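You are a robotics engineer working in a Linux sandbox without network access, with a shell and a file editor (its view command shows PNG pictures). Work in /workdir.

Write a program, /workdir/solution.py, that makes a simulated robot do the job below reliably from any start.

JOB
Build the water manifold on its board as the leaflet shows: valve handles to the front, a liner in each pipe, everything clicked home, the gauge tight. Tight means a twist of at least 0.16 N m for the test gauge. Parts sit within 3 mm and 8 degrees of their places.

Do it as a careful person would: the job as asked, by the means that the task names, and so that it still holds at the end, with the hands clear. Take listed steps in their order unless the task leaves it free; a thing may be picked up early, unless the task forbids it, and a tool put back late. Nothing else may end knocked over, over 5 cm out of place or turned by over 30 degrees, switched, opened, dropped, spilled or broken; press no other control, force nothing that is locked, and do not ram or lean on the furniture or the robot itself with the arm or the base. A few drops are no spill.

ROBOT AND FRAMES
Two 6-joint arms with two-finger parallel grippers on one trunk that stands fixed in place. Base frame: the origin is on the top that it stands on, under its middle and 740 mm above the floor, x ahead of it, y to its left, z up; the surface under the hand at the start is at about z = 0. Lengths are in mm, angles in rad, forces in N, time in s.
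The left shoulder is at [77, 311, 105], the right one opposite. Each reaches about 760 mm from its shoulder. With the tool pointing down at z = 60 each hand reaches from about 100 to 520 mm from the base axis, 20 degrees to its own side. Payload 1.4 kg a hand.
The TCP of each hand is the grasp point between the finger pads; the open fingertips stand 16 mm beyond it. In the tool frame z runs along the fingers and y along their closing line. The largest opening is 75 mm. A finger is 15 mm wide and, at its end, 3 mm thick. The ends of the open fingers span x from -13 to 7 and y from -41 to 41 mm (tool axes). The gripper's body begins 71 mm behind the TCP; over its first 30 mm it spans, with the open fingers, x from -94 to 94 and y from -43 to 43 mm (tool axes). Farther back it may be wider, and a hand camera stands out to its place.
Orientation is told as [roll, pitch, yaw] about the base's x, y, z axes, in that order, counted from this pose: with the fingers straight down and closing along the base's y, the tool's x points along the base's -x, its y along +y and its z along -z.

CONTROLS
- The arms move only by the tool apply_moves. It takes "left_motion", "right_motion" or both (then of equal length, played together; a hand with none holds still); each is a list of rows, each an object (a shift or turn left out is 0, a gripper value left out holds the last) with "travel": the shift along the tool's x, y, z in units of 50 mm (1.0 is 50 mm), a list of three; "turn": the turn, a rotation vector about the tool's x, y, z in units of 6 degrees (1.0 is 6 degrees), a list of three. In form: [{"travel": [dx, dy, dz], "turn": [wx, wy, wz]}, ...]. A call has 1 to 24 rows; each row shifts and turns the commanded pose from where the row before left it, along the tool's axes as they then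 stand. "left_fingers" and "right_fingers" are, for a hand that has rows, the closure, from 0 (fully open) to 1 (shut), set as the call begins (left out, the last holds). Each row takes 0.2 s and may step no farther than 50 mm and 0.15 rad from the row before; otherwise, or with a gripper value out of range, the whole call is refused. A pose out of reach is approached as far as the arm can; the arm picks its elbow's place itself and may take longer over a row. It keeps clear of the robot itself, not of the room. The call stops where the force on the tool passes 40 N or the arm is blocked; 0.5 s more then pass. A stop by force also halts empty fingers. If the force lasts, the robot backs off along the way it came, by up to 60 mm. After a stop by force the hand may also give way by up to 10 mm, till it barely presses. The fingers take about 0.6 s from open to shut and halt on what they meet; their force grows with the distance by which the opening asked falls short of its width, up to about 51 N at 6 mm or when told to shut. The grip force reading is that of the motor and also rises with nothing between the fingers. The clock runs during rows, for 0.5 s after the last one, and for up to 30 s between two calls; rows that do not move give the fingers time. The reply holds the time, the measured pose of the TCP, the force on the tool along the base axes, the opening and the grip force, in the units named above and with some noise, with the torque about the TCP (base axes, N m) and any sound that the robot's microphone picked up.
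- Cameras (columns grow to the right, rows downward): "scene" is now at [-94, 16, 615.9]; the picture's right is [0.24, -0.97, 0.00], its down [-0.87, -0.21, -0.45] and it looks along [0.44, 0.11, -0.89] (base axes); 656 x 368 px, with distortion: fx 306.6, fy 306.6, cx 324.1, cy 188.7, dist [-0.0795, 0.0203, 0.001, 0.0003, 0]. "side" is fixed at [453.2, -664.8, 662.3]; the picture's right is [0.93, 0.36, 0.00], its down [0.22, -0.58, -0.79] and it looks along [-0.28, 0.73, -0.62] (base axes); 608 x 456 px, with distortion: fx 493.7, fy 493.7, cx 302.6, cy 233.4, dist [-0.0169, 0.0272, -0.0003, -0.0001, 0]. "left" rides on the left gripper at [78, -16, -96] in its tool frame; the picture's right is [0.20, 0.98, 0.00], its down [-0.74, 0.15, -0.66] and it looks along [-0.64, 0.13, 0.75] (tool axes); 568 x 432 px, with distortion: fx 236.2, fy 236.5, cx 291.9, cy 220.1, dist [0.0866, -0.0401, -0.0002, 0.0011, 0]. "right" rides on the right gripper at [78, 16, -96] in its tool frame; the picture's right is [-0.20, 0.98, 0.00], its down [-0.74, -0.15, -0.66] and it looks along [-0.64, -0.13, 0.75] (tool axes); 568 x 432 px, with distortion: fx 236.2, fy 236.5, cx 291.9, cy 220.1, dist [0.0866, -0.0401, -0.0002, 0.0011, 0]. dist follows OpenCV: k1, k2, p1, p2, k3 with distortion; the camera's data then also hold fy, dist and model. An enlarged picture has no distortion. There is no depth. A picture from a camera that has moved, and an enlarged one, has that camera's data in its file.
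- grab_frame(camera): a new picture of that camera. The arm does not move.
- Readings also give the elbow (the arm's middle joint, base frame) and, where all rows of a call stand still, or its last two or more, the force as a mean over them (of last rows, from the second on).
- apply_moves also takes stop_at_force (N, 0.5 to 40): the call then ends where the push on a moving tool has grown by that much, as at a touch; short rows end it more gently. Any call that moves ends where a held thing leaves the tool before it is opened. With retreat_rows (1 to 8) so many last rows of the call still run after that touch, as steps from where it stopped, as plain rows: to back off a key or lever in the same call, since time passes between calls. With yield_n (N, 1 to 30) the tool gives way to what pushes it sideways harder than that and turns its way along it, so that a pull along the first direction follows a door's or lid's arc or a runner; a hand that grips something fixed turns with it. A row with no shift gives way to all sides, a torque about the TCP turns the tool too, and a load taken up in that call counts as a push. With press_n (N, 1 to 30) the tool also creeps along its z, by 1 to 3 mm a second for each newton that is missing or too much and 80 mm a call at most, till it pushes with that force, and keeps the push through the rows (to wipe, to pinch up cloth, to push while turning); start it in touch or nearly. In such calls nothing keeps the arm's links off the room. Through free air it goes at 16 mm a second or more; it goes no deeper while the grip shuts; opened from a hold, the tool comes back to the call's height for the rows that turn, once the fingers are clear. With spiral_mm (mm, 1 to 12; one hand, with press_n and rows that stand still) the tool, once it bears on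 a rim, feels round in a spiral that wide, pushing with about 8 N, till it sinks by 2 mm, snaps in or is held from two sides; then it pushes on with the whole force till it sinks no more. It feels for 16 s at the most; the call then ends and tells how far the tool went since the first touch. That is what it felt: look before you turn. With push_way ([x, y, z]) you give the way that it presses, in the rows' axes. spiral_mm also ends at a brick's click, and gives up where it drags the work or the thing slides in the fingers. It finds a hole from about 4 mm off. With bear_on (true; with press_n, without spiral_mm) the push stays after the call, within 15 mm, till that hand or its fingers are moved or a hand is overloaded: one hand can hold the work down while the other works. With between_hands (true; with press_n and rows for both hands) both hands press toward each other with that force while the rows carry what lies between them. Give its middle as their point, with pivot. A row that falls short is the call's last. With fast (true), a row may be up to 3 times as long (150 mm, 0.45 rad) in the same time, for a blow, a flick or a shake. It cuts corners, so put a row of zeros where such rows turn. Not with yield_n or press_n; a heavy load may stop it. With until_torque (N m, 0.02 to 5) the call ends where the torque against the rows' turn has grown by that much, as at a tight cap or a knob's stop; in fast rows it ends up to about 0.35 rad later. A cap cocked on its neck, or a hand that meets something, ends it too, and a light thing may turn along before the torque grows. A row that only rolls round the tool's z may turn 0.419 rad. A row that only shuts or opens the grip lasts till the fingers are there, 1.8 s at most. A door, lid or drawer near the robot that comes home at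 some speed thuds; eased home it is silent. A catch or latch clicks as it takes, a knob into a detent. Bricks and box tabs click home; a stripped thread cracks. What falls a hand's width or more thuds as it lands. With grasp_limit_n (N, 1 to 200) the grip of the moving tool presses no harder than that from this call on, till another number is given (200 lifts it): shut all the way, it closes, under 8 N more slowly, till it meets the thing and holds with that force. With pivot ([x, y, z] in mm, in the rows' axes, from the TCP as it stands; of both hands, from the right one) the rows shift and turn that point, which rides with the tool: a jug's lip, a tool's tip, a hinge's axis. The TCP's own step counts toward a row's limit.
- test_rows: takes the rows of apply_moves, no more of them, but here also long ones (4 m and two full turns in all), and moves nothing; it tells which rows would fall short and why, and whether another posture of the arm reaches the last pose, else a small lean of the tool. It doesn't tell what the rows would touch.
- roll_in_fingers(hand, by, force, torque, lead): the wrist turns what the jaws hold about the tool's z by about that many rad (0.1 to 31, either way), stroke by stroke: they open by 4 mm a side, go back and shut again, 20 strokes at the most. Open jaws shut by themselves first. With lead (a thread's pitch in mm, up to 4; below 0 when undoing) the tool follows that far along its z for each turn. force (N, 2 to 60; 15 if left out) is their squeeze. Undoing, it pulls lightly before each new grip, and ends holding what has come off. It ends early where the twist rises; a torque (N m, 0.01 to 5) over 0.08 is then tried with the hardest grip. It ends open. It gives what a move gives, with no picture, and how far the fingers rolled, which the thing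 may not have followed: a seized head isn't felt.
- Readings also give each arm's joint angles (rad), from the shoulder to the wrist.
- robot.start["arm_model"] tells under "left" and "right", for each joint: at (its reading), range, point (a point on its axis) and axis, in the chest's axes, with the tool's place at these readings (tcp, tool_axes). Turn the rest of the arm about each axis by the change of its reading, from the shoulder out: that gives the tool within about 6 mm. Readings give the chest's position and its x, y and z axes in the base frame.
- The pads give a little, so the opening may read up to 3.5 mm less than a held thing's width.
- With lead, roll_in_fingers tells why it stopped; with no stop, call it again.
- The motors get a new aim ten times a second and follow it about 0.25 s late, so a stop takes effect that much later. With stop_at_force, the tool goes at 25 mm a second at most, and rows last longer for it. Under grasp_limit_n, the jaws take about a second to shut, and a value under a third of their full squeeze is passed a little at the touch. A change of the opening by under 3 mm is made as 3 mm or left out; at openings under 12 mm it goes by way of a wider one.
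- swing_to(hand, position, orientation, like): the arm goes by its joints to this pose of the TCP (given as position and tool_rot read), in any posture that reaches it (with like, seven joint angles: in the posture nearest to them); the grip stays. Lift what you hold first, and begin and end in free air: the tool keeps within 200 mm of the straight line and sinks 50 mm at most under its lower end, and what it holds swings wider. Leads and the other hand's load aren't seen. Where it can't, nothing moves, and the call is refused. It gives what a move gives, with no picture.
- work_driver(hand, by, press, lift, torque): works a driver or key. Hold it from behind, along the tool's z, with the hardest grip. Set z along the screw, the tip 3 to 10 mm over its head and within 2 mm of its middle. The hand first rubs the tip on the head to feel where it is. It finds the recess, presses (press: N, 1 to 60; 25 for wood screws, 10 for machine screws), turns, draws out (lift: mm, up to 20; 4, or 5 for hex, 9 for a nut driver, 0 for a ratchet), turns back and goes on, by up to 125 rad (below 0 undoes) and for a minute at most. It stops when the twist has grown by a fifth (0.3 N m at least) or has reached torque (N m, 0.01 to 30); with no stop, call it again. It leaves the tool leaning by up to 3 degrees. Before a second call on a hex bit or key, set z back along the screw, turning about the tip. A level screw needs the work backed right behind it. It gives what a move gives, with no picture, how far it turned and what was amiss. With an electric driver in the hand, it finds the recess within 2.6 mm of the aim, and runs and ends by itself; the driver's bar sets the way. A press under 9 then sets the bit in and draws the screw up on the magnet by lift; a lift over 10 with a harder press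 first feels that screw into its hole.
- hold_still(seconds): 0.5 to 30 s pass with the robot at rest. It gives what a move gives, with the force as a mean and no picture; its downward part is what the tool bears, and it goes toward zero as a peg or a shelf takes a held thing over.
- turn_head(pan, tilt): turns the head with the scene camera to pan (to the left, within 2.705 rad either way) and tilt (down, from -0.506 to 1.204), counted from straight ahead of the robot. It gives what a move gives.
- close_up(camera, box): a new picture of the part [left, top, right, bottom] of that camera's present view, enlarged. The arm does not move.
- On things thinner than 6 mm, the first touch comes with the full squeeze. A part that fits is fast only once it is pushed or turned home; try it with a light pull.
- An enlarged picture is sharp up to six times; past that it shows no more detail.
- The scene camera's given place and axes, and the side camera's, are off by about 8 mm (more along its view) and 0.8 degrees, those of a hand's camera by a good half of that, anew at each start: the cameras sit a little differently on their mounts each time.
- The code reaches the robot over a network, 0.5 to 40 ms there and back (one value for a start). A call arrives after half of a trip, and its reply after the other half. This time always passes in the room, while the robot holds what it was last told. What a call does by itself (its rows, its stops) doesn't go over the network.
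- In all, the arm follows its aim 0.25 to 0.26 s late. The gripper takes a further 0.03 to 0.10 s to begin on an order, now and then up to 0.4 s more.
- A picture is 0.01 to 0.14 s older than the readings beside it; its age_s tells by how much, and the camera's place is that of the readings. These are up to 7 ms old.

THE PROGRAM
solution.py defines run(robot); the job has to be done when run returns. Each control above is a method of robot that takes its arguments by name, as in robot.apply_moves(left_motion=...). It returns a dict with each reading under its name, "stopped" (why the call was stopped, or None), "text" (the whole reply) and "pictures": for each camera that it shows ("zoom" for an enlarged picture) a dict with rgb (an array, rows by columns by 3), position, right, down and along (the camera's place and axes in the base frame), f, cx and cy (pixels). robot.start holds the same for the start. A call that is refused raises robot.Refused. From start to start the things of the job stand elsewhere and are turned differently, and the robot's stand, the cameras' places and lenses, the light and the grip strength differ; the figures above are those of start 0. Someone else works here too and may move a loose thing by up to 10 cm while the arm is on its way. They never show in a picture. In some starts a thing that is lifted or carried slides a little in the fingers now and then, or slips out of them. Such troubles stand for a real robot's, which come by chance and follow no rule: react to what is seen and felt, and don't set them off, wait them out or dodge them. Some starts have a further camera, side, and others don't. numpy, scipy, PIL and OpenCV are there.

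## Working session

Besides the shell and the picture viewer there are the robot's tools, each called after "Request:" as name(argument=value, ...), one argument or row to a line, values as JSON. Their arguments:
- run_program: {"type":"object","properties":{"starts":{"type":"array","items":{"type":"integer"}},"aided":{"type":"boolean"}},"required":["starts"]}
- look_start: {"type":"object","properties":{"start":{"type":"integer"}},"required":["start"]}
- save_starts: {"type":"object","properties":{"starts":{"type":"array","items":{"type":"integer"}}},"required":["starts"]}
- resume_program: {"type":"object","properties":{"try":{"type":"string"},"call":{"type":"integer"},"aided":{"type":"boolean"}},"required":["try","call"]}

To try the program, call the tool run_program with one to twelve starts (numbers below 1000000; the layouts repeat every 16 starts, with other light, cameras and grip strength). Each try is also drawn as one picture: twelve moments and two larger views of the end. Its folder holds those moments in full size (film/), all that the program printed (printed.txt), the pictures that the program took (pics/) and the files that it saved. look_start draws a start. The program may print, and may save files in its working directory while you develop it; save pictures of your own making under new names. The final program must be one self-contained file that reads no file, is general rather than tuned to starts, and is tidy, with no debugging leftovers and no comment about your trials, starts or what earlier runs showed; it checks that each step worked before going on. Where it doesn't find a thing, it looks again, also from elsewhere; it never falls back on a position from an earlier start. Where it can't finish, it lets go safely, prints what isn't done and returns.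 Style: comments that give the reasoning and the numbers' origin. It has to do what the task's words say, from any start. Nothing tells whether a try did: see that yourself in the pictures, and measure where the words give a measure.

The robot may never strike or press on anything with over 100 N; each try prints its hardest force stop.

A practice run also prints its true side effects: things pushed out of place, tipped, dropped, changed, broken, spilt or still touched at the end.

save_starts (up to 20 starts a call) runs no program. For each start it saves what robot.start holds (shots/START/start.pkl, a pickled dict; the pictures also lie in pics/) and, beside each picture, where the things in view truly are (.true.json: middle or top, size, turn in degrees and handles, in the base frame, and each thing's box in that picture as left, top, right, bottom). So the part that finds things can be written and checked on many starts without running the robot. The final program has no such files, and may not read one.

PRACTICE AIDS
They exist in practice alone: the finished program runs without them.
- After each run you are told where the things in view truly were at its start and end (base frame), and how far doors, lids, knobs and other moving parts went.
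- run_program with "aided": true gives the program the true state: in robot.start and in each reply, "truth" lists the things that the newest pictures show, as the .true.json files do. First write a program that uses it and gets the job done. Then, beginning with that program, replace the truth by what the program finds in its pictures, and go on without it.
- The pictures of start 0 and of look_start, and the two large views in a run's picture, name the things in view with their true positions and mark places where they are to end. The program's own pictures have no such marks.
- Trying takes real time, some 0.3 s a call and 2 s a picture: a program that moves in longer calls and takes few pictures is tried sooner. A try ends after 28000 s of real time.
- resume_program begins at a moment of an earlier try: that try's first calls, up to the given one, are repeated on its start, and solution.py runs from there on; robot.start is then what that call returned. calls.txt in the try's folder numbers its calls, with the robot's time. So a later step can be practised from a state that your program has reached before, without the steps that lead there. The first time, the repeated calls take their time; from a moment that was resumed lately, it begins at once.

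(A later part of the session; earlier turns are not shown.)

View /workdir/runs/030_start0/film.png

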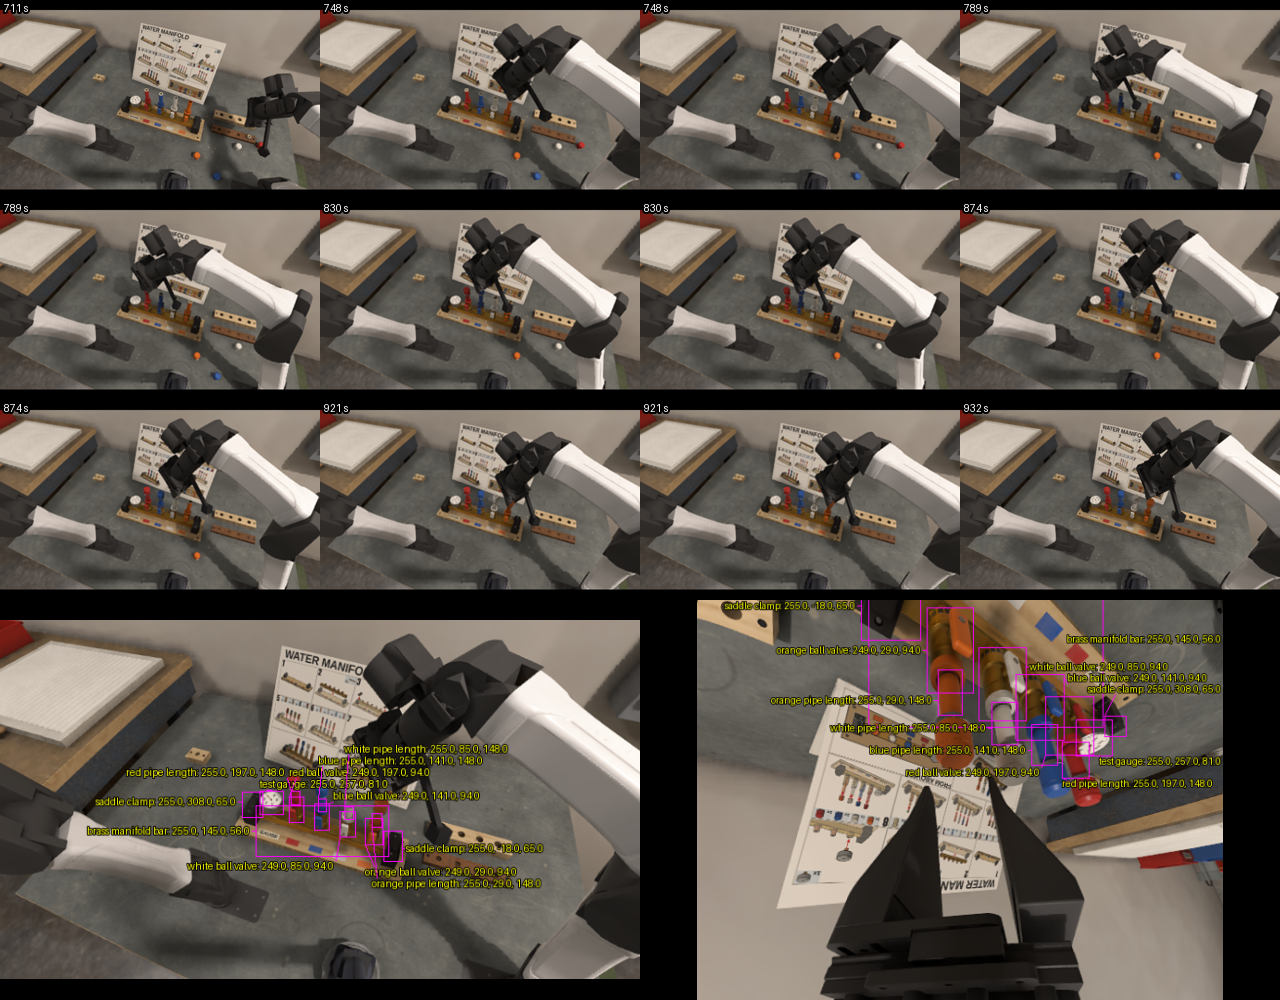

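```bash
cd /workdir && cat src/b_models.py src/c_kin.py && grep -n "^def \|^class \|    def \|^import\|^from" src/a_geo.py && sed -n 1,30p src/a_geo.py
```

```text
# ---------------------------------------------------------------------------------------------
# The things of the job. Sizes were measured in enlarged pictures from several sides. A thing's
# origin lies under its middle, z up, as it stands on the table.
# ---------------------------------------------------------------------------------------------

# Ranges of hue (degrees), saturation and brightness (the table's being 1) after white balance.
COLOURS = {
    'red': ((-14, 9), (0.55, 1.0), (0.5, 9)),
    'blue': ((200, 236), (0.42, 1.0), (0.4, 9)),
    'white': (None, (0.0, 0.2), (1.15, 9)),
    'orange': ((14, 30), (0.6, 1.0), (0.65, 9)),
    'brass': ((31, 52), (0.58, 1.0), (0.25, 3.0)),
    'copper': ((12, 29), (0.55, 1.0), (0.3, 9)),
    'wood': ((22, 44), (0.22, 0.55), (0.8, 9)),
    'brown': ((8, 28), (0.35, 0.7), (0.35, 1.5)),
    'cream': ((25, 65), (0.12, 0.45), (0.55, 9)),
    'black': (None, (0.0, 0.3), (0.0, 0.7)),
}
OUTLETS = ('red', 'blue', 'white', 'orange')    # from the gauge's end, as on the leaflet
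STUB_Y = dict(zip(OUTLETS, (52.0, -4.0, -60.0, -116.0)))
PORT_Y, PORT_TOP, STUB_TOP = 112.0, 38.9, 51.0
PIN_X, PIN_Y, PIN_TOP = 22.0, 163.0, 67.5
BOARD_TOP, CRADLE_FLOOR, CRADLE_TOP = 18.4, 30.0, 56.0
HANDLE_X = -21.7
RACK_HOLES = (63.0, 21.0, -21.0, -63.0)
GAUGE_REST, PIPE_REST, LINER_REST = 8.0, 6.0, 8.0     # heights of their feet in holder and racks


def board_shape():
    shape = Shape(4)
    shape.block((-54.9, 54.9), (-199.9, 199.9), (0, 17), foot=False)
    shape.patch('wood', (-25, 55), (-145, 145), (BOARD_TOP, BOARD_TOP), (3, 8, 1))
    for colour, y in STUB_Y.items():
        shape.frame((-47.4, -32.4), (y - 15, y + 15), BOARD_TOP)
        if colour != 'white':
            shape.patch(colour, (-46, -33), (y - 14, y + 14), (BOARD_TOP, BOARD_TOP), (2, 3, 1))
    shape.frame((-46.45, -31.45), (86, 138), BOARD_TOP)
    for end in (-1, 1):
        ys = sorted((150 * end, 181 * end))
        shape.box((-13.5, 13.5), ys, (BOARD_TOP, CRADLE_FLOOR))
        shape.box((-13.5, 13.5), (176 * end, 181 * end), (BOARD_TOP, 53))
        for side in (-1, 1):
            xs = sorted((13.5 * side, 29.9 * side))
            shape.block(xs, ys, (BOARD_TOP, CRADLE_TOP))
            shape.patch('black', xs, ys, (CRADLE_TOP, CRADLE_TOP), (2, 2, 1))
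            shape.tube(3.01, (CRADLE_TOP, 66), at=(PIN_X * side, PIN_Y * end))
            shape.ring(2.9, 66.1, (PIN_X * side, PIN_Y * end))
            shape.ring(3.6, BOARD_TOP, (43 * side, 186 * end))
    return shape


def bar_shape():
    shape = Shape(3)
    shape.block((-13, 13), (-174.3, 174.3), (1, 24.1))
    shape.patch('brass', (-13, 13), (-175, 175), (25, 25), (2, 14, 1))
    shape.paint('brass', 9 * circle(10) + [0, PORT_Y, PORT_TOP])
    for y in STUB_Y.values():
        shape.tube(7.72, (29, 49.1), 'copper', at=(0, y))
        shape.ring(7.75, 49.2, (0, y))
        shape.ring(5.8, STUB_TOP, (0, y))
        shape.paint('black', 4.5 * circle(5) + [0, y, STUB_TOP])
        shape.paint('copper', 6.7 * circle(5) + [0, y, STUB_TOP])
    shape.tube(11.4, (25, PORT_TOP), at=(0, PORT_Y))
    shape.ring(11.4, PORT_TOP, (0, PORT_Y))
    shape.ring(6.5, PORT_TOP, (0, PORT_Y))
    return shape


def clamp_shape():
    shape = Shape(2)
    shape.block((-29.8, 29.8), (-11.9, 11.9), (0, 12.2))
    shape.box((-13, 13), (-7, 7), (12.2, 17))
    shape.patch('black', (-30, 30), (-12, 12), (13, 13), (8, 4, 1))
    for side in (-1, 1):
        shape.ring(3.1, 12.5, (PIN_X * side, 0))
    return shape


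def gauge_shape():
    shape = Shape(2.5)
    shape.tube(6.5, (0, 23.5))
    shape.tube(24.8, (23.3, 44))
    shape.ring(24.8, 23.3)
    shape.ring(22.5, 45)
    shape.paint('white', np.vstack([radius * circle(10) + [0, 0, 45] for radius in (8, 15)]))
    return shape


def holder_shape():
    shape = Shape(3)
    shape.block((-25, 25), (-25, 25), (0, 22))
    return shape


def valve_shape(colour):
    """Its handle points along -x."""
    shape = Shape(1.8)
    shape.tube(12.9, (0, 17), 'brass')
    shape.tube(12.3, (17, 43))
    shape.tube(12.9, (43, 57.2), 'brass')
    shape.tube(13.3, (57.2, 66), colour)
    for radius, z in ((13.3, 57.2), (13.3, 66), (9.2, 66)):
        shape.ring(radius, z)
    shape.paint(colour, 11.2 * circle(10) + [0, 0, 66])
    # The handle is a plate with round edges.
    faces = HANDLE_X - 3.05, HANDLE_X + 3.05
    shape.box(faces, (-5.1, 5.1), (24, 60))
    for y in (-5.1, 5.1):
        shape.tube(3.05, (24, 60), at=(HANDLE_X, y))
    for x in faces:
        shape.patch(colour, (x, x), (-6, 6), (34, 60), (1, 3, 4))
    shape.patch(colour, (HANDLE_X, HANDLE_X), (-6, 6), (60, 60), (1, 3, 1))
    return shape


def pipe_shape(colour):
    shape, radius, top = Shape(1.8), 7.8, 83.8
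    shape.tube(radius, (0, top - 0.6), colour)
    shape.tube(radius, (top - 0.6, top), top_radius=7.3)
    shape.ring(7.3, top)
    shape.ring(6.25, top)
    for z in (0.6, 21.3, 22.8):     # its foot and its depth mark
        shape.ring(radius, z)
    return shape


def liner_shape():
    shape = Shape(1.2)
    shape.tube(5.1, (0, 1), top_radius=5.85)
    shape.tube(5.85, (1, 18.1), 'cream')
    shape.tube(7.6, (18.1, 19.6))
    for radius, z in ((5.1, 0), (5.85, 1), (7.6, 18.1), (7.6, 19.6), (4.5, 19.6)):
        shape.ring(radius, z)
    shape.paint('cream', 6 * circle(8) + [0, 0, 19.6])
    return shape


def cap_shape(colour):
    shape = Shape(1.6)
    shape.tube(12.65, (0, 4.6))
    shape.tube(12.5, (4.6, 26.2), colour)
    shape.tube(12.5, (26.2, 30.3), top_radius=9.5)
    for radius, z in ((12.65, 0), (12.5, 4.6), (12.5, 26.2), (9.5, 30.3)):
        shape.ring(radius, z)
    shape.paint(colour, 6 * circle(8) + [0, 0, 30.3])
    return shape


def rack_shape(colour, half_width, top):
    shape = Shape(4)
    shape.block((-half_width, half_width), (-95, 95), (0, top))
    for x in (-1, 1):
        shape.patch(colour, (x * (half_width - 4),) * 2, (-95, 95), (top, top), (1, 9, 1))
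    return shape


def leaflet_shape():
    """An A3 sheet that leans back from its lower edge; the slices keep its solids close to it."""
    shape = Shape(10)
    slope = spin(1, 27.5 * DEG)
    corners = carry(slope, np.array([(0, -212, 0), (0, 212, 0), (0, 212, 300), (0, -212, 300.0)]))
    shape.lines(*corners, corners[0])
    shape.paint('white', carry(slope, np.array([(0, y, z) for y in (-207, 207) for z in range(5, 300, 29)], float)))
    shape.paint('white', carry(slope, np.array([(0, y, z) for z in (4, 296) for y in range(-180, 200, 40)], float)))
    for z in range(0, 300, 20):
        shape.solid(carry(slope, np.array([(x, y, z + h) for x in (0, 4) for y in (-212, 212) for h in (0, 20)], float)))
    return shape


# ---------------------------------------------------------------------------------------------
# The robot's own shape, from the data sheet's outlines and from pictures
# ---------------------------------------------------------------------------------------------

def finger_shape(side):
    """A finger in tool axes, with its pad in the plane y = 0."""
    shape = Shape(2.5)
    # Cross sections: z, x and y of the rear edge, and the thickness at the front edge (x = 6.5).
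    sections = ((15, -4.4, 0, 2.6), (1, -17.1, 0, 5.2), (-13, -28, 0.9, 7.7), (-41, -55.3, 2.7, 19.5), (-71, -88, 5, 20))
    for pair in zip(sections, sections[1:]):
        shape.solid([(x, side * y, z) for z, rear, inner, thick in pair
                     for x, y in ((6.5, 0), (6.5, thick), (rear, inner), (rear, thick))])
    shape.lines((6.5, 3.1 * side, 13), (6.5, 7.7 * side, -13), (6.5, 19.5 * side, -41))
    shape.lines((-6.2, 0, 13), (-17.1, 0, 1), (-55.3, 2.7 * side, -41))
    shape.lines((-3, 0, 15), (4.5, 0, 15), (4.5, 2.5 * side, 15))
    return shape


def palm_shape():
    """The fingers' rail, the motor behind it and the wrist's housing, in tool axes."""
    shape = Shape(5)
    shape.box((-94, 8), (-58, 58), (-96, -66))
    shape.tube(32, (-195, -96), at=(-44, 0))
    return shape


def camera_shape(side):
    """The hand camera on its stalk, with room for the play in its mount."""
    shape = Shape(5)
    centre = shift(84, 17 * side, -104) @ spin(2, 0.2 * side) @ spin(1, -0.71)
    shape.solid(carry(centre, np.array([(x, y, z) for x in (-17, 17) for y in (-17, 17) for z in (-17, 17)], float)))
    shape.solid([(x, y0 + y, z0 + z) for x, y0, z0 in ((-20, 0, -125), (80, 17 * side, -104))
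                 for y in (-6, 6) for z in (-6, 6)])
    return shape


def link_shape(xs, half_width, zs):
    shape = Shape(5)
    shape.box(xs, (-half_width, half_width), zs)
    return shape


def post_shape(radius, top):
    shape = Shape(5)
    shape.tube(radius, (0, top))
    return shape


# ---------------------------------------------------------------------------------------------
# Kinematics. Link lengths and ranges are those of robot.start['arm_model'].
# ---------------------------------------------------------------------------------------------

SIDE = {'left': -1, 'right': 1}
JOINT_LOW = np.array([-2.583, -1.536, 0.035, -1.536, 0.035, -2.059])
JOINT_HIGH = np.array([3.019, 2.059, 3.054, 1.536, 3.107, 2.059])
WRIST_TO_TCP = spin(1, np.pi / 2) @ shift(44, 0, 166.3)
FOREARM, FOREARM_BEND = np.hypot(245, 60), np.arctan2(60, 245)
FINGERS_DOWN = spin(1, np.pi)
STIFFNESS = np.array([80e3, 80e3, 80e3, 10e3, 10e3, 10e3])     # N mm per rad, measured by pressing


def arm_base(hand):
    return shift(60, -300 * SIDE[hand])


def links(hand, q):
    """The frames of the six links and of the tool, for one posture or a stack of them."""
    side = SIDE[hand]
    turret = arm_base(hand) @ spin(2, side * q[..., 0])
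    upper = turret @ shift(20, 0, 105) @ spin(1, q[..., 1])
    fore = upper @ shift(0, 0, 264) @ spin(1, q[..., 2] - np.pi / 2)
    wrist = fore @ shift(245, 0, 60) @ spin(1, q[..., 3])
    fork = wrist @ shift(74) @ spin(2, side * (np.pi / 2 - q[..., 4]))
    flange = fork @ spin(0, side * q[..., 5])
    return turret, upper, fore, wrist, fork, flange, flange @ WRIST_TO_TCP


def tool_pose(hand, q):
    return links(hand, q)[-1]


def jacobian(hand, q, point=np.zeros(3)):
    """How the tool moves and turns at a point for each joint: six twists, as columns."""
    side, frames = SIDE[hand], links(hand, q)[:6]
    axes = np.stack([sign * pose[..., :3, axis] for pose, axis, sign
                     in zip(frames, (2, 1, 1, 1, 2, 0), (side, 1, 1, 1, -side, side))], -1)
    levers = point[..., None] - np.stack([pose[..., :3, 3] for pose in frames], -1)
    return np.concatenate([np.cross(axes, levers, axis=-2), axes], -2)


def give(hand, q, force):
    """How far beyond a posture the joints must be aimed for the TCP to exert a force."""
    return force @ jacobian(hand, q, tool_pose(hand, q)[..., :3, 3])[..., :3, :] / STIFFNESS


def posture(hand, pose):
    """The joint angles for a tool pose or a stack of them, elbow up; NaN beyond the arm's length."""
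    side = SIDE[hand]
    flange = inverse(arm_base(hand)) @ pose @ inverse(WRIST_TO_TCP)
    x, y, z = np.moveaxis(flange[..., :3, 3], -1, 0)
    yaw = np.arctan2(y, x)
    rot = spin(2, -yaw) @ flange
    dip = np.arctan2(-rot[..., 2, 0], rot[..., 0, 0])
    dip = wrap(dip - np.pi / 2) + np.pi / 2
    out, up = np.hypot(x, y) - 20 - 74 * np.cos(dip), z - 105 + 74 * np.sin(dip)
    cosine = (out ** 2 + up ** 2 - 264 ** 2 - FOREARM ** 2) / (2 * 264 * FOREARM)
    bend = np.arccos(np.where(abs(cosine) <= 1, cosine, np.nan))
    shoulder = np.arctan2(out, up) - np.arctan2(FOREARM * np.sin(bend), 264 + FOREARM * cosine)
    elbow = bend + FOREARM_BEND
    return np.stack([side * yaw, shoulder, elbow, dip + np.pi / 2 - shoulder - elbow,
                     np.pi / 2 - side * np.arcsin(np.clip(rot[..., 1, 0], -1, 1)),
                     side * np.arctan2(-rot[..., 1, 2], rot[..., 1, 1])], -1)


def joint_room(q):
    """How far a posture is from the nearest joint limit or from the stretched elbow."""
    room = np.minimum(np.minimum(q - JOINT_LOW, JOINT_HIGH - q).min(-1), (q[..., 2] - FOREARM_BEND) / 3)
    return np.nan_to_num(room, nan=-1.0)


def weight_torques(hand, q):
    """The joints' load (N m) from about 1 kg each at the elbow, the wrist and the palm."""
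    frames, twists = links(hand, q), jacobian(hand, q)
    torques = np.zeros(q.shape)
    for joints, pose in ((2, frames[2]), (3, frames[3]), (6, frames[6] @ shift(-44, 0, -100))):
        rise = twists[..., 2, :] + twists[..., 3, :] * pose[..., 1, 3:] - twists[..., 4, :] * pose[..., 0, 3:]
        torques[..., :joints] -= 0.01 * rise[..., :joints]
    return torques


def read_posture(reply, hand):
    """The posture from the tool's reading, which has finer steps than the joints' own."""
    roll, pitch, yaw = reply[hand + '_tool_rot']
    pose = shift(*reply[hand + '_position']) @ spin(2, yaw) @ spin(1, pitch) @ spin(0, roll) @ FINGERS_DOWN
    fine, coarse = posture(hand, pose), np.delete(reply[hand + '_joint angles'], 2)
    return fine if np.all(abs(fine - coarse) < 0.02) else coarse

8:from collections import namedtuple
10:import cv2
11:import numpy as np
12:from scipy.sparse.csgraph import dijkstra
13:from scipy.spatial import ConvexHull
19:class Trouble(Exception):
27:def spin(axis, angle):
39:def shift(x=0.0, y=0.0, z=0.0):
47:def nudge(six):
54:def as_six(pose):
62:def inverse(pose):
70:def carry(pose, points):
75:def twist_map(pose):
84:def length(vectors):
88:def unit(vectors):
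92:def wrap(angle):
96:def heading(pose):
100:def lean(pose):
109:class Solid:
110:    def __init__(self, corners):
118:    def hides(self, eye, points, grow):
134:    def skin(self, spacing):
145:class Shape:
148:    def __init__(self, step):
157:    def solid(self, corners):
160:    def box(self, xs, ys, zs):
163:    def edge(self, points, directions):
168:    def lines(self, *corners):
174:    def ring(self, radius, z, at=(0, 0)):
178:    def frame(self, xs, ys, z):
181:    def paint(self, colour, points):
185:    def patch(self, colour, xs, ys, zs, counts):
190:    def block(self, xs, ys, zs, foot=True):
199:    def tube(self, radius, zs, colour=None, at=(0, 0), top_radius=None):
212:    def hides(self, eye, points, grow):
218:    def seen_from(self, eye):
234:    def corners(self):
237:    def middle(self):
240:    def skin(self, spacing):
246:def circle(n):
"""Builds the water manifold of the leaflet with two soft arms.

The arms' readings are off by more than the parts' fits allow, so every move that matters is
aimed by sight. One Kalman filter holds the poses of all things together with the errors of the
arms and of the camera mounts; each picture refines it by matching the edges of simple models.
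Lengths are in mm, angles in rad, forces in N.
"""
from collections import namedtuple

import cv2
import numpy as np
from scipy.sparse.csgraph import dijkstra
from scipy.spatial import ConvexHull

UP = np.array([0.0, 0.0, 1.0])
DEG = np.pi / 180


class Trouble(Exception):
    """A step that cannot be finished."""


# ---------------------------------------------------------------------------------------------
# Poses, as 4 x 4 matrices
# ---------------------------------------------------------------------------------------------

def spin(axis, angle):
    """Rotation about the x (0), y (1) or z (2) axis; an array of angles gives a stack."""
    angle = np.asarray(angle, float)
    i, j = (axis + 1) % 3, (axis + 2) % 3
```

```bash
cd /workdir && cat src/d_see.py
```

```text
# ---------------------------------------------------------------------------------------------
# Pictures
# ---------------------------------------------------------------------------------------------

class Lens:
    def __init__(self, picture):
        self.focal = np.array([picture['f'], picture.get('fy', picture['f'])])
        self.centre = np.array([picture['cx'], picture['cy']])
        self.bend = np.array(picture.get('dist', np.zeros(5)), float)
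        self.size = np.array(picture['rgb'].shape[1::-1])

    def pixels(self, points):
        """Where points given in the camera's axes show, by OpenCV's lens model."""
        depth = np.maximum(points[..., 2], 5.0)
        a, b = points[..., 0] / depth, points[..., 1] / depth
        k1, k2, p1, p2, k3 = self.bend
        if k1:
            rr = np.minimum(a * a + b * b, 2.6)     # the polynomial folds back beyond the corners
            radial = 1 + rr * (k1 + rr * (k2 + rr * k3))
            a, b = (a * radial + 2 * p1 * a * b + p2 * (rr + 2 * a * a),
                    b * radial + 2 * p2 * a * b + p1 * (rr + 2 * b * b))
        return np.stack([a, b], -1) * self.focal + self.centre

    def shows(self, points, border=4):
        pixels = self.pixels(points)
        return (points[..., 2] > 20) & np.all((pixels > border) & (pixels < self.size - 1 - border), -1)


class View(Lens):
    """A picture, and the maps that the models are matched against."""
    TURNS = 8   # edge directions told apart

    def __init__(self, camera, picture, table_colour):
        super().__init__(picture)
        self.camera = camera
        self.rgb = cv2.GaussianBlur(picture['rgb'].astype(np.float32), (0, 0), 0.7) / np.float32(table_colour)
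        # On this scale an edge is about as strong in a shadow as in the light.
        self.tone = np.float32(100) * np.log(self.rgb + np.float32(0.5))
        self.maps = {}

    def look_up(self, maps, layer, pixels):
        """Values of a stack of maps at these pixels; nothing outside the picture."""
        u, v = np.rint(pixels[..., 0]).astype(int), np.rint(pixels[..., 1]).astype(int)
        inside = (u >= 0) & (v >= 0) & (u < self.size[0]) & (v < self.size[1])
        return maps[layer, v * inside, u * inside] * inside

    def colour_maps(self, blur):
        """For each colour, how well the pixels fit its ranges, from 0 to 1."""
        if 'colour' not in self.maps:
            hue, saturation, value = cv2.split(cv2.cvtColor(self.rgb, cv2.COLOR_RGB2HSV))
            hue[hue > 300] -= 360
            self.maps['colour'] = [
                within(saturation, saturations, 0.08) * within(value, values, 0.15)
                * (within(hue, hues, 4) if hues else 1) for hues, saturations, values in COLOURS.values()]
        if ('colour', blur) not in self.maps:
            self.maps['colour', blur] = np.array([cv2.GaussianBlur(m, (0, 0), blur / 2) for m in self.maps['colour']])
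        return self.maps['colour', blur]

    def colour_distance(self, colour):
        """How far each pixel is from a patch of this colour."""
        if ('distance', colour) not in self.maps:
            self.maps['distance', colour] = cv2.distanceTransform(np.uint8(self.colour_maps(2)[colour] < 0.5), cv2.DIST_L2, 3)
        return self.maps['distance', colour]

    def edge_maps(self, blur):
        """For each direction, the nearness to an edge, less what clutter there gives by chance."""
        if 'edge' not in self.maps:
            smooth = cv2.GaussianBlur(self.tone, (0, 0), 0.7)
            du, dv = (cv2.Sobel(smooth, cv2.CV_32F, *order) for order in ((1, 0), (0, 1)))
            channel = (du * du + dv * dv).argmax(2)[..., None]
            du, dv = (np.take_along_axis(d, channel, 2)[..., 0] for d in (du, dv))
            found = cv2.Canny((8 * du).astype(np.int16), (8 * dv).astype(np.int16), 70, 130, L2gradient=True) > 0
            turn = np.arctan2(dv, du) * self.TURNS / np.pi
            self.maps['edge'] = [
                cv2.distanceTransform(np.uint8(~found | (abs((turn - i + 4) % self.TURNS - 4) > 0.9)), cv2.DIST_L2, 3)
                for i in range(self.TURNS)]
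        if ('edge', blur) not in self.maps:
            near = [np.exp(-0.5 * (np.minimum(d, 5 * blur) / blur) ** 2) for d in self.maps['edge']]
            self.maps['edge', blur] = np.array([m - 0.7 * cv2.blur(m, (int(8 * blur) | 1,) * 2) for m in near])
        return self.maps['edge', blur]

    def score(self, pixels, normals, spots, colours, blur):
        """How well edge samples and colour spots lie, for each of a stack of guesses."""
        blur = 2 ** int(np.clip(round(np.log2(blur)), 0, 4))
        turn = np.rint(np.arctan2(normals[..., 1], normals[..., 0]) * self.TURNS / np.pi).astype(int) % self.TURNS
        total = self.look_up(self.edge_maps(blur), turn, pixels).sum(-1) / max(1, pixels.shape[-2])
        if len(colours):
            total = total + 0.5 * self.look_up(self.colour_maps(blur), colours, spots).mean(-1)
        return total

    def edges_across(self, pixels, normals, reach):
        """Offsets and strengths of the three best edges across each sample, within reach."""
        steps = np.arange(-np.ceil(reach) - 2, np.ceil(reach) + 2.1, 0.5)
        across = pixels[:, None] + steps[:, None] * normals[:, None]
        profile = 0
        for aside in (-1.2, 0, 1.2):
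            at = (across + aside * normals[:, None, ::-1] * [1, -1]).astype(np.float32)
            profile = profile + cv2.remap(self.rgb, at, None, cv2.INTER_LINEAR, borderMode=cv2.BORDER_REPLICATE) / 3
        # Plain values place an edge without bias; its strength is taken against the local level.
        slope = length(profile[:, 4:] - profile[:, :-4])
        level = 0.5 + profile.mean((1, 2))[:, None]
        slope *= 100 / level
        before, here, after = slope[:, :-2], slope[:, 1:-1], slope[:, 2:]
        strength = np.where((here > before) & (here >= after) & (here > 4.5), here, 0)
        offset = steps[3:-3] + 0.25 * (before - after) / np.minimum(before - 2 * here + after, -1e-6)
        best = np.argsort(-strength, axis=1)[:, :3]
        return np.take_along_axis(offset, best, 1), np.take_along_axis(strength, best, 1)


def within(values, limits, soft):
    return np.clip(np.minimum(values - limits[0], limits[1] - values) / soft + 1, 0, 1)


class Samples:
    """What should show of some things in a view, and how it moves with the filter's errors."""

    def __init__(self, world, view, names, state):
        frames = world.frames(state)
        camera, camera_moves = frames[view.camera + ' camera']
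        to_camera, eye = inverse(camera), camera[:3, 3]
        points, directions, tags, owners = [], [], [], []
        for i, name in enumerate(names):
            pose = frames[name][0]
            edges, spots = world.things[name].shape.seen_from((inverse(pose) @ camera)[:3, 3])
            points.append(carry(pose, np.vstack([edges[:, :3], spots[:, :3]])))
            directions.append(np.vstack([edges[:, 3:6] @ pose[:3, :3].T, 0 * spots[:, :3]]))
            tags.append(np.r_[edges[:, 6] + 1000 * i, -1 - spots[:, 3]])
            owners.append(np.full(len(tags[-1]), i))
        points, directions, tags, owners = (np.concatenate(a) for a in (points, directions, tags, owners))
        self.possible = np.bincount(owners[tags >= 0], minlength=len(names))
        keep = np.flatnonzero(view.shows(carry(to_camera, points)))
        for name, shape, pose, grow in world.screens(frames, view.camera):
            other = keep[owners[keep] != (names.index(name) if name in names else -1)]
            hidden = shape.hides((inverse(pose) @ camera)[:3, 3], carry(inverse(pose), points[other]), grow)
            keep = np.setdiff1d(keep, other[hidden])
        points, directions, tags, owners = points[keep], directions[keep], tags[keep].astype(int), owners[keep]

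        local = carry(to_camera, points)
        pixels = view.pixels(local)
        slope = np.stack([(view.pixels(local + 0.01 * axis) - pixels) / 0.01 for axis in camera[:3, :3]], -1)
        per_twist = np.concatenate([slope, np.cross(points[:, None], slope)], -1)
        moves = np.zeros((len(points), 2, len(state)))
        for i, name in enumerate(names):
            moves[owners == i] = per_twist[owners == i] @ (frames[name][1] - camera_moves)
        along = (slope @ directions[..., None])[..., 0]
        scale = view.focal[0] / length(points - eye)
        edge, spot = (tags >= 0) & (length(along) > 0.15 * scale), tags < 0
        self.pixels, self.moves, self.scale = pixels[edge], moves[edge], scale[edge]
        self.normals = unit(along[edge])[:, ::-1] * [-1, 1]
        self.edge, self.owner = tags[edge], owners[edge]
        self.spots, self.spot_moves = pixels[spot], moves[spot]
        self.colours, self.spot_owner = -1 - tags[spot], owners[spot]


# ---------------------------------------------------------------------------------------------
# The world: one Kalman filter over the arms' errors, the cameras' mounts and the things' poses
# ---------------------------------------------------------------------------------------------

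class Thing:
    def __init__(self, shape, slot):
        self.shape, self.slot = shape, slot
        self.parent = None          # 'table', a hand or another thing; None while not found
        self.pose = np.eye(4)       # in the parent's frame


class World:
    # An arm's errors: per joint a fixed offset and a bending under the arm's weight (rad per N m),
    # the place of its foot, and per joint a rest that changes as the arm moves.
    OFFSET = np.array([0.03, 0.03, 0.03, 0.03, 0.03, 0.03])
    BENDING = np.array([0.0, 0.004, 0.007, 0.025, 0.025, 0.02])
    FOOT = np.array([7.0, 7.0, 7.0])
    DRIFT = np.array([0.007, 0.007, 0.007, 0.01, 0.01, 0.01])
    HAND_MOUNT = (4, 2.5, 4, 0.008, 0.008, 0.008)
    HEAD_MOUNT = (8, 8, 12, 0.014, 0.014, 0.014)

    def __init__(self):
        self.state, self.cover = np.zeros(0), np.zeros((0, 0))
        self.things, self.slots = {}, {}
        self.q, self.opening = {}, {}
        self.head = np.eye(4)
        self.random = np.random.default_rng(0)
        self.slots['scene camera'] = self.add_errors(self.HEAD_MOUNT)
        for hand, side in SIDE.items():
            self.slots[hand] = self.add_errors(np.r_[self.OFFSET, self.BENDING, self.FOOT, self.DRIFT])
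            self.slots[hand + ' camera'] = self.add_errors(self.HAND_MOUNT)
            for sign in (-1, 1):
                self.things[f'{hand} finger {sign}'] = Thing(finger_shape(sign), None)
        self.body = {hand: [(1, link_shape((-28, 28), 32, (-25, 295))), (2, link_shape((-40, 280), 38, (-10, 95))),
                            (3, link_shape((-35, 100), 38, (-35, 35))), (3, link_shape((42, 106), 32, (30, 100))),
                            (0, post_shape(52, 140)), (6, palm_shape()), (6, camera_shape(side))]
                     for hand, side in SIDE.items()}

    def add_errors(self, spread):
        n = len(self.state)
        self.state = np.r_[self.state, np.zeros(len(spread))]
        self.cover = np.pad(self.cover, (0, len(spread)))
        self.cover[n:, n:] = np.diag(np.square(spread))
        return slice(n, len(self.state))

    def add(self, name, shape):
        self.things[name] = Thing(shape, self.add_errors(np.zeros(6)))

    def put(self, name, parent, pose, spread):
        """Sets a thing anew, with the doubt along and about its own axes."""
        thing = self.things[name]
        thing.parent, thing.pose = parent, pose
        self.state[thing.slot] = self.cover[thing.slot] = self.cover[:, thing.slot] = 0
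        self.doubt(thing.slot, spread)

    def doubt(self, slot, spread):
        self.cover[slot, slot] += np.diag(np.square(spread))

    def age(self):
        """Picture after picture repeats the models' errors, so the filter must not grow ever surer."""
        for name, thing in self.things.items():
            if thing.slot and name != 'board':
                self.doubt(thing.slot, (0.3, 0.3, 0, 0, 0, 0.002) if thing.parent == 'table' else (0.05, 0.05, 0.05, 0, 0, 0))

    def note(self, reply):
        """Takes in the arms' readings. The drift is forgotten over about half a radian of travel."""
        for hand in SIDE:
            q = read_posture(reply, hand)
            travel = length(q - self.q.get(hand, q))
            if hand not in self.q or self.has_moved(hand, q):
                self.q[hand] = q
                keep, drift = np.exp(-travel / 0.5), slice(self.slots[hand].stop - 6, self.slots[hand].stop)
                self.state[drift] *= keep
                self.cover[drift] *= keep
                self.cover[:, drift] *= keep
                self.doubt(drift, self.DRIFT * np.sqrt(1 - keep ** 2))
            self.opening[hand] = reply[hand + '_gripper_width']
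            for sign in (-1, 1):
                finger = self.things[f'{hand} finger {sign}']
                finger.parent, finger.pose = hand, shift(y=sign * self.opening[hand] / 2)

    def has_moved(self, hand, q):
        """Whether a reading differs from the last by more than its last digits."""
        step = as_six(inverse(tool_pose(hand, self.q[hand])) @ tool_pose(hand, q))
        return length(step[:3]) > 0.25 or length(step[3:]) > 0.003

    def error_map(self, hand, q):
        """True less read joint angles, per unit of each of the arm's errors."""
        moves = jacobian(hand, q, tool_pose(hand, q)[..., :3, 3]) * np.repeat([1, 300], 3)[:, None]
        back = np.swapaxes(moves, -1, -2)
        # The damping keeps the foot's share finite where the arm is stretched out.
        foot = back @ np.linalg.inv(moves @ back + 15 ** 2 * np.eye(6))[..., :3]
        each = np.eye(6) + 0 * moves
        return np.concatenate([each, each * weight_torques(hand, q)[..., None], foot, each], -1)

    def true_posture(self, hand, q=None):
        q = self.q[hand] if q is None else q
        return q + self.error_map(hand, q) @ self.state[self.slots[hand]]

    def read_for(self, hand, true):
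        """The reading at which the arm truly has this posture."""
        q = true
        for _ in range(2):
            q = q + true - self.true_posture(hand, q)
        return q

    def frames(self, state=None):
        """For each hand, camera and found thing: its pose, and its twist per unit of each error."""
        state = self.state if state is None else state
        frames = {'table': (np.eye(4), np.zeros((6, len(state))))}

        def hang(name, parent, pose, slot):
            pose, moves = frames[parent][0] @ pose, frames[parent][1].copy()
            if slot:
                pose = pose @ nudge(state[slot])
                moves[:, slot] += twist_map(pose)
            frames[name] = pose, moves

        hang('scene camera', 'table', self.head, self.slots['scene camera'])
        for hand, side in SIDE.items():
            errors = self.error_map(hand, self.q[hand])
            q = self.q[hand] + errors @ state[self.slots[hand]]
            frames[hand] = tool_pose(hand, q), np.zeros((6, len(state)))
            frames[hand][1][:, self.slots[hand]] = jacobian(hand, q) @ errors
            mount = shift(78, 16.3 * side, -96.3) @ spin(2, 0.2044 * side) @ spin(1, -0.7152) @ spin(2, np.pi / 2)
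            hang(hand + ' camera', hand, mount, self.slots[hand + ' camera'])
        waiting = [name for name, thing in self.things.items() if thing.parent]
        for name in waiting:
            thing = self.things[name]
            if thing.parent in frames:
                hang(name, thing.parent, thing.pose, thing.slot)
            elif thing.parent in waiting:
                waiting.append(name)
        return frames

    def pose(self, name):
        return self.frames()[name][0]

    def skin(self, name):
        return self.things[name].shape.skin(16)

    def spread(self, name, other, point):
        """Standard deviations of one frame against another, at a point, in base axes."""
        frames = self.frames()
        moves = twist_map(shift(*-point)) @ (frames[name][1] - frames[other][1])
        return np.sqrt(np.maximum(np.diag(moves @ self.cover @ moves.T), 0))

    def screens(self, frames, camera=None):
        """All that may hide something from a camera: name, shape, pose and a margin for its outline."""
        for name, thing in self.things.items():
            if name in frames:
                yield name, thing.shape, frames[name][0], -0.15 if thing.slot else 0.7
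        for hand in SIDE:
            poses = links(hand, self.true_posture(hand))
            for link, shape in self.body[hand][:-1 if hand == camera else None]:
                yield hand, shape, poses[link], 2.0

    def root(self):
        """A matrix whose columns are independent errors of one standard deviation each."""
        scale = np.sqrt(np.maximum(np.diag(self.cover), 1e-18))
        values, vectors = np.linalg.eigh(self.cover / np.outer(scale, scale))
        keep = values > 1e-9
        return scale[:, None] * vectors[:, keep] * np.sqrt(values[keep])

    def rough_fit(self, view, samples, root):
        """Searches the errors that move the picture most, by breeding the best guesses."""
        few = self.random.permutation(len(samples.pixels))[:160]
        some = self.random.permutation(len(samples.spots))[:70]
        moves, spot_moves = samples.moves[few] @ root, samples.spot_moves[some] @ root
        values, vectors = np.linalg.eigh(np.tensordot(moves, moves, ((0, 1), (0, 1))) / len(few))
        largest = np.flatnonzero(values > 0.5)[::-1][:8]
        ways, sway = vectors.T[largest], np.sqrt(values[largest])
        if not len(sway) or sway[0] < 1.5:
            return np.zeros(root.shape[1])
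        moves, spot_moves = moves @ ways.T, spot_moves @ ways.T
        blur = np.clip(sway[0] / 3, 2, 12)
        guesses = 1.3 * self.random.normal(size=(2500, len(sway)))
        guesses[0] = 0
        while True:
            score = view.score(samples.pixels[few] + np.tensordot(guesses, moves, (1, 2)), samples.normals[few],
                               samples.spots[some] + np.tensordot(guesses, spot_moves, (1, 2)), samples.colours[some], blur)
            best = guesses[np.argsort(0.004 * np.sum(guesses ** 2, 1) - score)[:40]]
            if blur < 1.2:
                return best[0] @ ways
            jitter = self.random.normal(size=(600, len(sway))) * np.minimum(0.6, 0.5 * blur / sway)
            guesses = np.vstack([best, np.tile(best, (15, 1)) + jitter])
            blur *= 0.75

    def fit(self, view, names):
        """Matches these things' edges in a view, without changing the filter."""
        root = self.root()
        samples = Samples(self, view, names, self.state)
        if len(samples.pixels) < 10:
            return Match(names)
        errors = self.rough_fit(view, samples, root)
        for reach in (5, 3.5, 2.5, 2):
            samples = Samples(self, view, names, self.state + root @ errors)
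            if len(samples.pixels) < 10:
                return Match(names)
            # Pixel noise plus the models' own error; samples of one edge share the latter.
            noise = np.hypot(0.35, 0.12 * samples.scale)
            shared = np.sqrt(np.maximum(1, np.bincount(samples.edge)[samples.edge] / 2))
            offsets, strengths = view.edges_across(samples.pixels, samples.normals, reach * max(1, noise.mean()))
            rows = np.einsum('ni,nij->nj', samples.normals, samples.moves) @ root
            step = np.zeros(len(errors))
            for width in np.array([1.2, 0.9, 0.7]) * reach:
                misses = (offsets - (rows @ step)[:, None]) / (width * noise[:, None])
                trust = np.minimum(strengths / 12, 1) / (1 + misses ** 2) ** 2
                pick = np.arange(len(trust)), trust.argmax(1)
                weights = trust[pick] / noise ** 2 / shared
                normal = rows.T @ (rows * weights[:, None]) + np.eye(len(errors))
                step = np.linalg.solve(normal, rows.T @ (weights * offsets[pick]) - errors)
            errors = errors + step
        match = Match(names)
        match.state, match.cover = self.state + root @ errors, root @ np.linalg.solve(normal, root.T)
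        match.strain = length(errors)
        misses = offsets[pick] - rows @ step
        hit = (strengths[pick] > 0) & (abs(misses) < 2.2 * noise)
        tint = view.look_up(view.colour_maps(1), samples.colours, samples.spots)
        for i, name in enumerate(names):
            edges, spots = samples.owner == i, samples.spot_owner == i
            match.shown[name] = edges.sum() / max(1, samples.possible[i])
            match.edges[name] = hit[edges].sum() / (edges.sum() + 2)
            match.colour[name] = (tint[spots].sum() + 0.5) / (spots.sum() + 1)
        match.samples, match.hit, match.misses = samples, hit, misses
        return match

    def accept(self, match):
        self.state, self.cover = match.state, match.cover

    def scan(self, view, shape, places, turns, step, count):
        """The best few poses among turns at places `step` apart: by colour first, then by edges too."""
        to_camera, centre = inverse(self.pose(view.camera + ' camera')), shape.middle()
        middle = carry(to_camera, places + carry(turns, centre[None]).mean(0))
        keep = view.shows(middle)
        for colour in np.unique(shape.spots[:, 3]).astype(int):
            spots = shape.spots[shape.spots[:, 3] == colour, :3]
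            if len(spots) > 0.2 * len(shape.spots):
                reach = (np.median(length(spots - centre)) + step) * view.focal[0] / middle[:, 2]
                keep &= view.look_up(view.colour_distance(colour)[None], 0, view.pixels(middle)) < reach
        poses = (shift(*places[keep].T)[:, None] @ turns).reshape(-1, 4, 4)
        local = to_camera @ poses
        middle = carry(local, centre[None])[:, 0]
        keep = view.shows(middle)
        poses, local, middle = poses[keep], local[keep], middle[keep]
        eyes = inverse(local)[:, :3, 3]
        # Poses that are seen from about the same side and distance share one outline.
        kinds = np.rint(2.5 * unit(eyes)) @ [1, 8, 64] + 512 * np.rint(np.log2(length(middle)))
        scores = np.zeros(len(poses))
        for kind in np.unique(kinds):
            group = np.flatnonzero(kinds == kind)
            edges, spots = shape.seen_from(eyes[group].mean(0))
            edges, spots = self.random.permutation(edges)[:70], self.random.permutation(spots)[:24]
            if len(spots) < 3:
                continue
            blur = max(1, 0.5 * step * view.focal[0] / length(middle[group]).mean())
            colours = spots[:, 3].astype(int)
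            tint = view.look_up(view.colour_maps(2), colours[:8], view.pixels(carry(local[group], spots[:8, :3])))
            group = group[tint.mean(1) > 0.25]
            pixels = view.pixels(carry(local[group], edges[:, :3]))
            along = view.pixels(carry(local[group], edges[:, :3] + 0.1 * edges[:, 3:6])) - pixels
            scores[group] = view.score(pixels, along[..., ::-1] * [-1, 1],
                                       view.pixels(carry(local[group], spots[:, :3])), colours, blur)
        found = []
        while len(found) < count and np.any(scores > 0.3):
            best = scores.argmax()
            found.append((scores[best], poses[best]))
            alike = np.sum(poses[:, :3, :3] * poses[best, :3, :3], (1, 2)) > 1.5
            scores[alike & (length(middle - middle[best]) < 3 * step)] = 0
            scores[length(poses[:, :3, 3] - poses[best, :3, 3]) < 2.5 * step * (len(turns) < 7)] = 0
        return found


class Match:
    """The outcome of a fit: for each thing the shares of it in view, of edges met and of right colour."""

    def __init__(self, names):
        self.shown, self.edges, self.colour = (dict.fromkeys(names, 0.0) for _ in range(3))
        self.state = self.cover = None
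        self.strain = 0.0   # how far the fit moved the filter, in standard deviations

    def merit(self, name):
        return self.edges[name] + 0.5 * self.colour[name] + 0.6 * self.shown[name] - 0.02 * self.strain

    def good(self, name):
        """Whether a thing that was searched for is there."""
        return self.shown[name] > 0.25 and self.edges[name] > 0.45 and self.colour[name] > 0.45

    def sound(self, name):
        """Whether a thing is where it was expected. In a shadow its edges may make up for its colour."""
        return self.shown[name] > 0.12 and self.edges[name] + 0.5 * min(self.colour[name], 0.55) > 0.72
```

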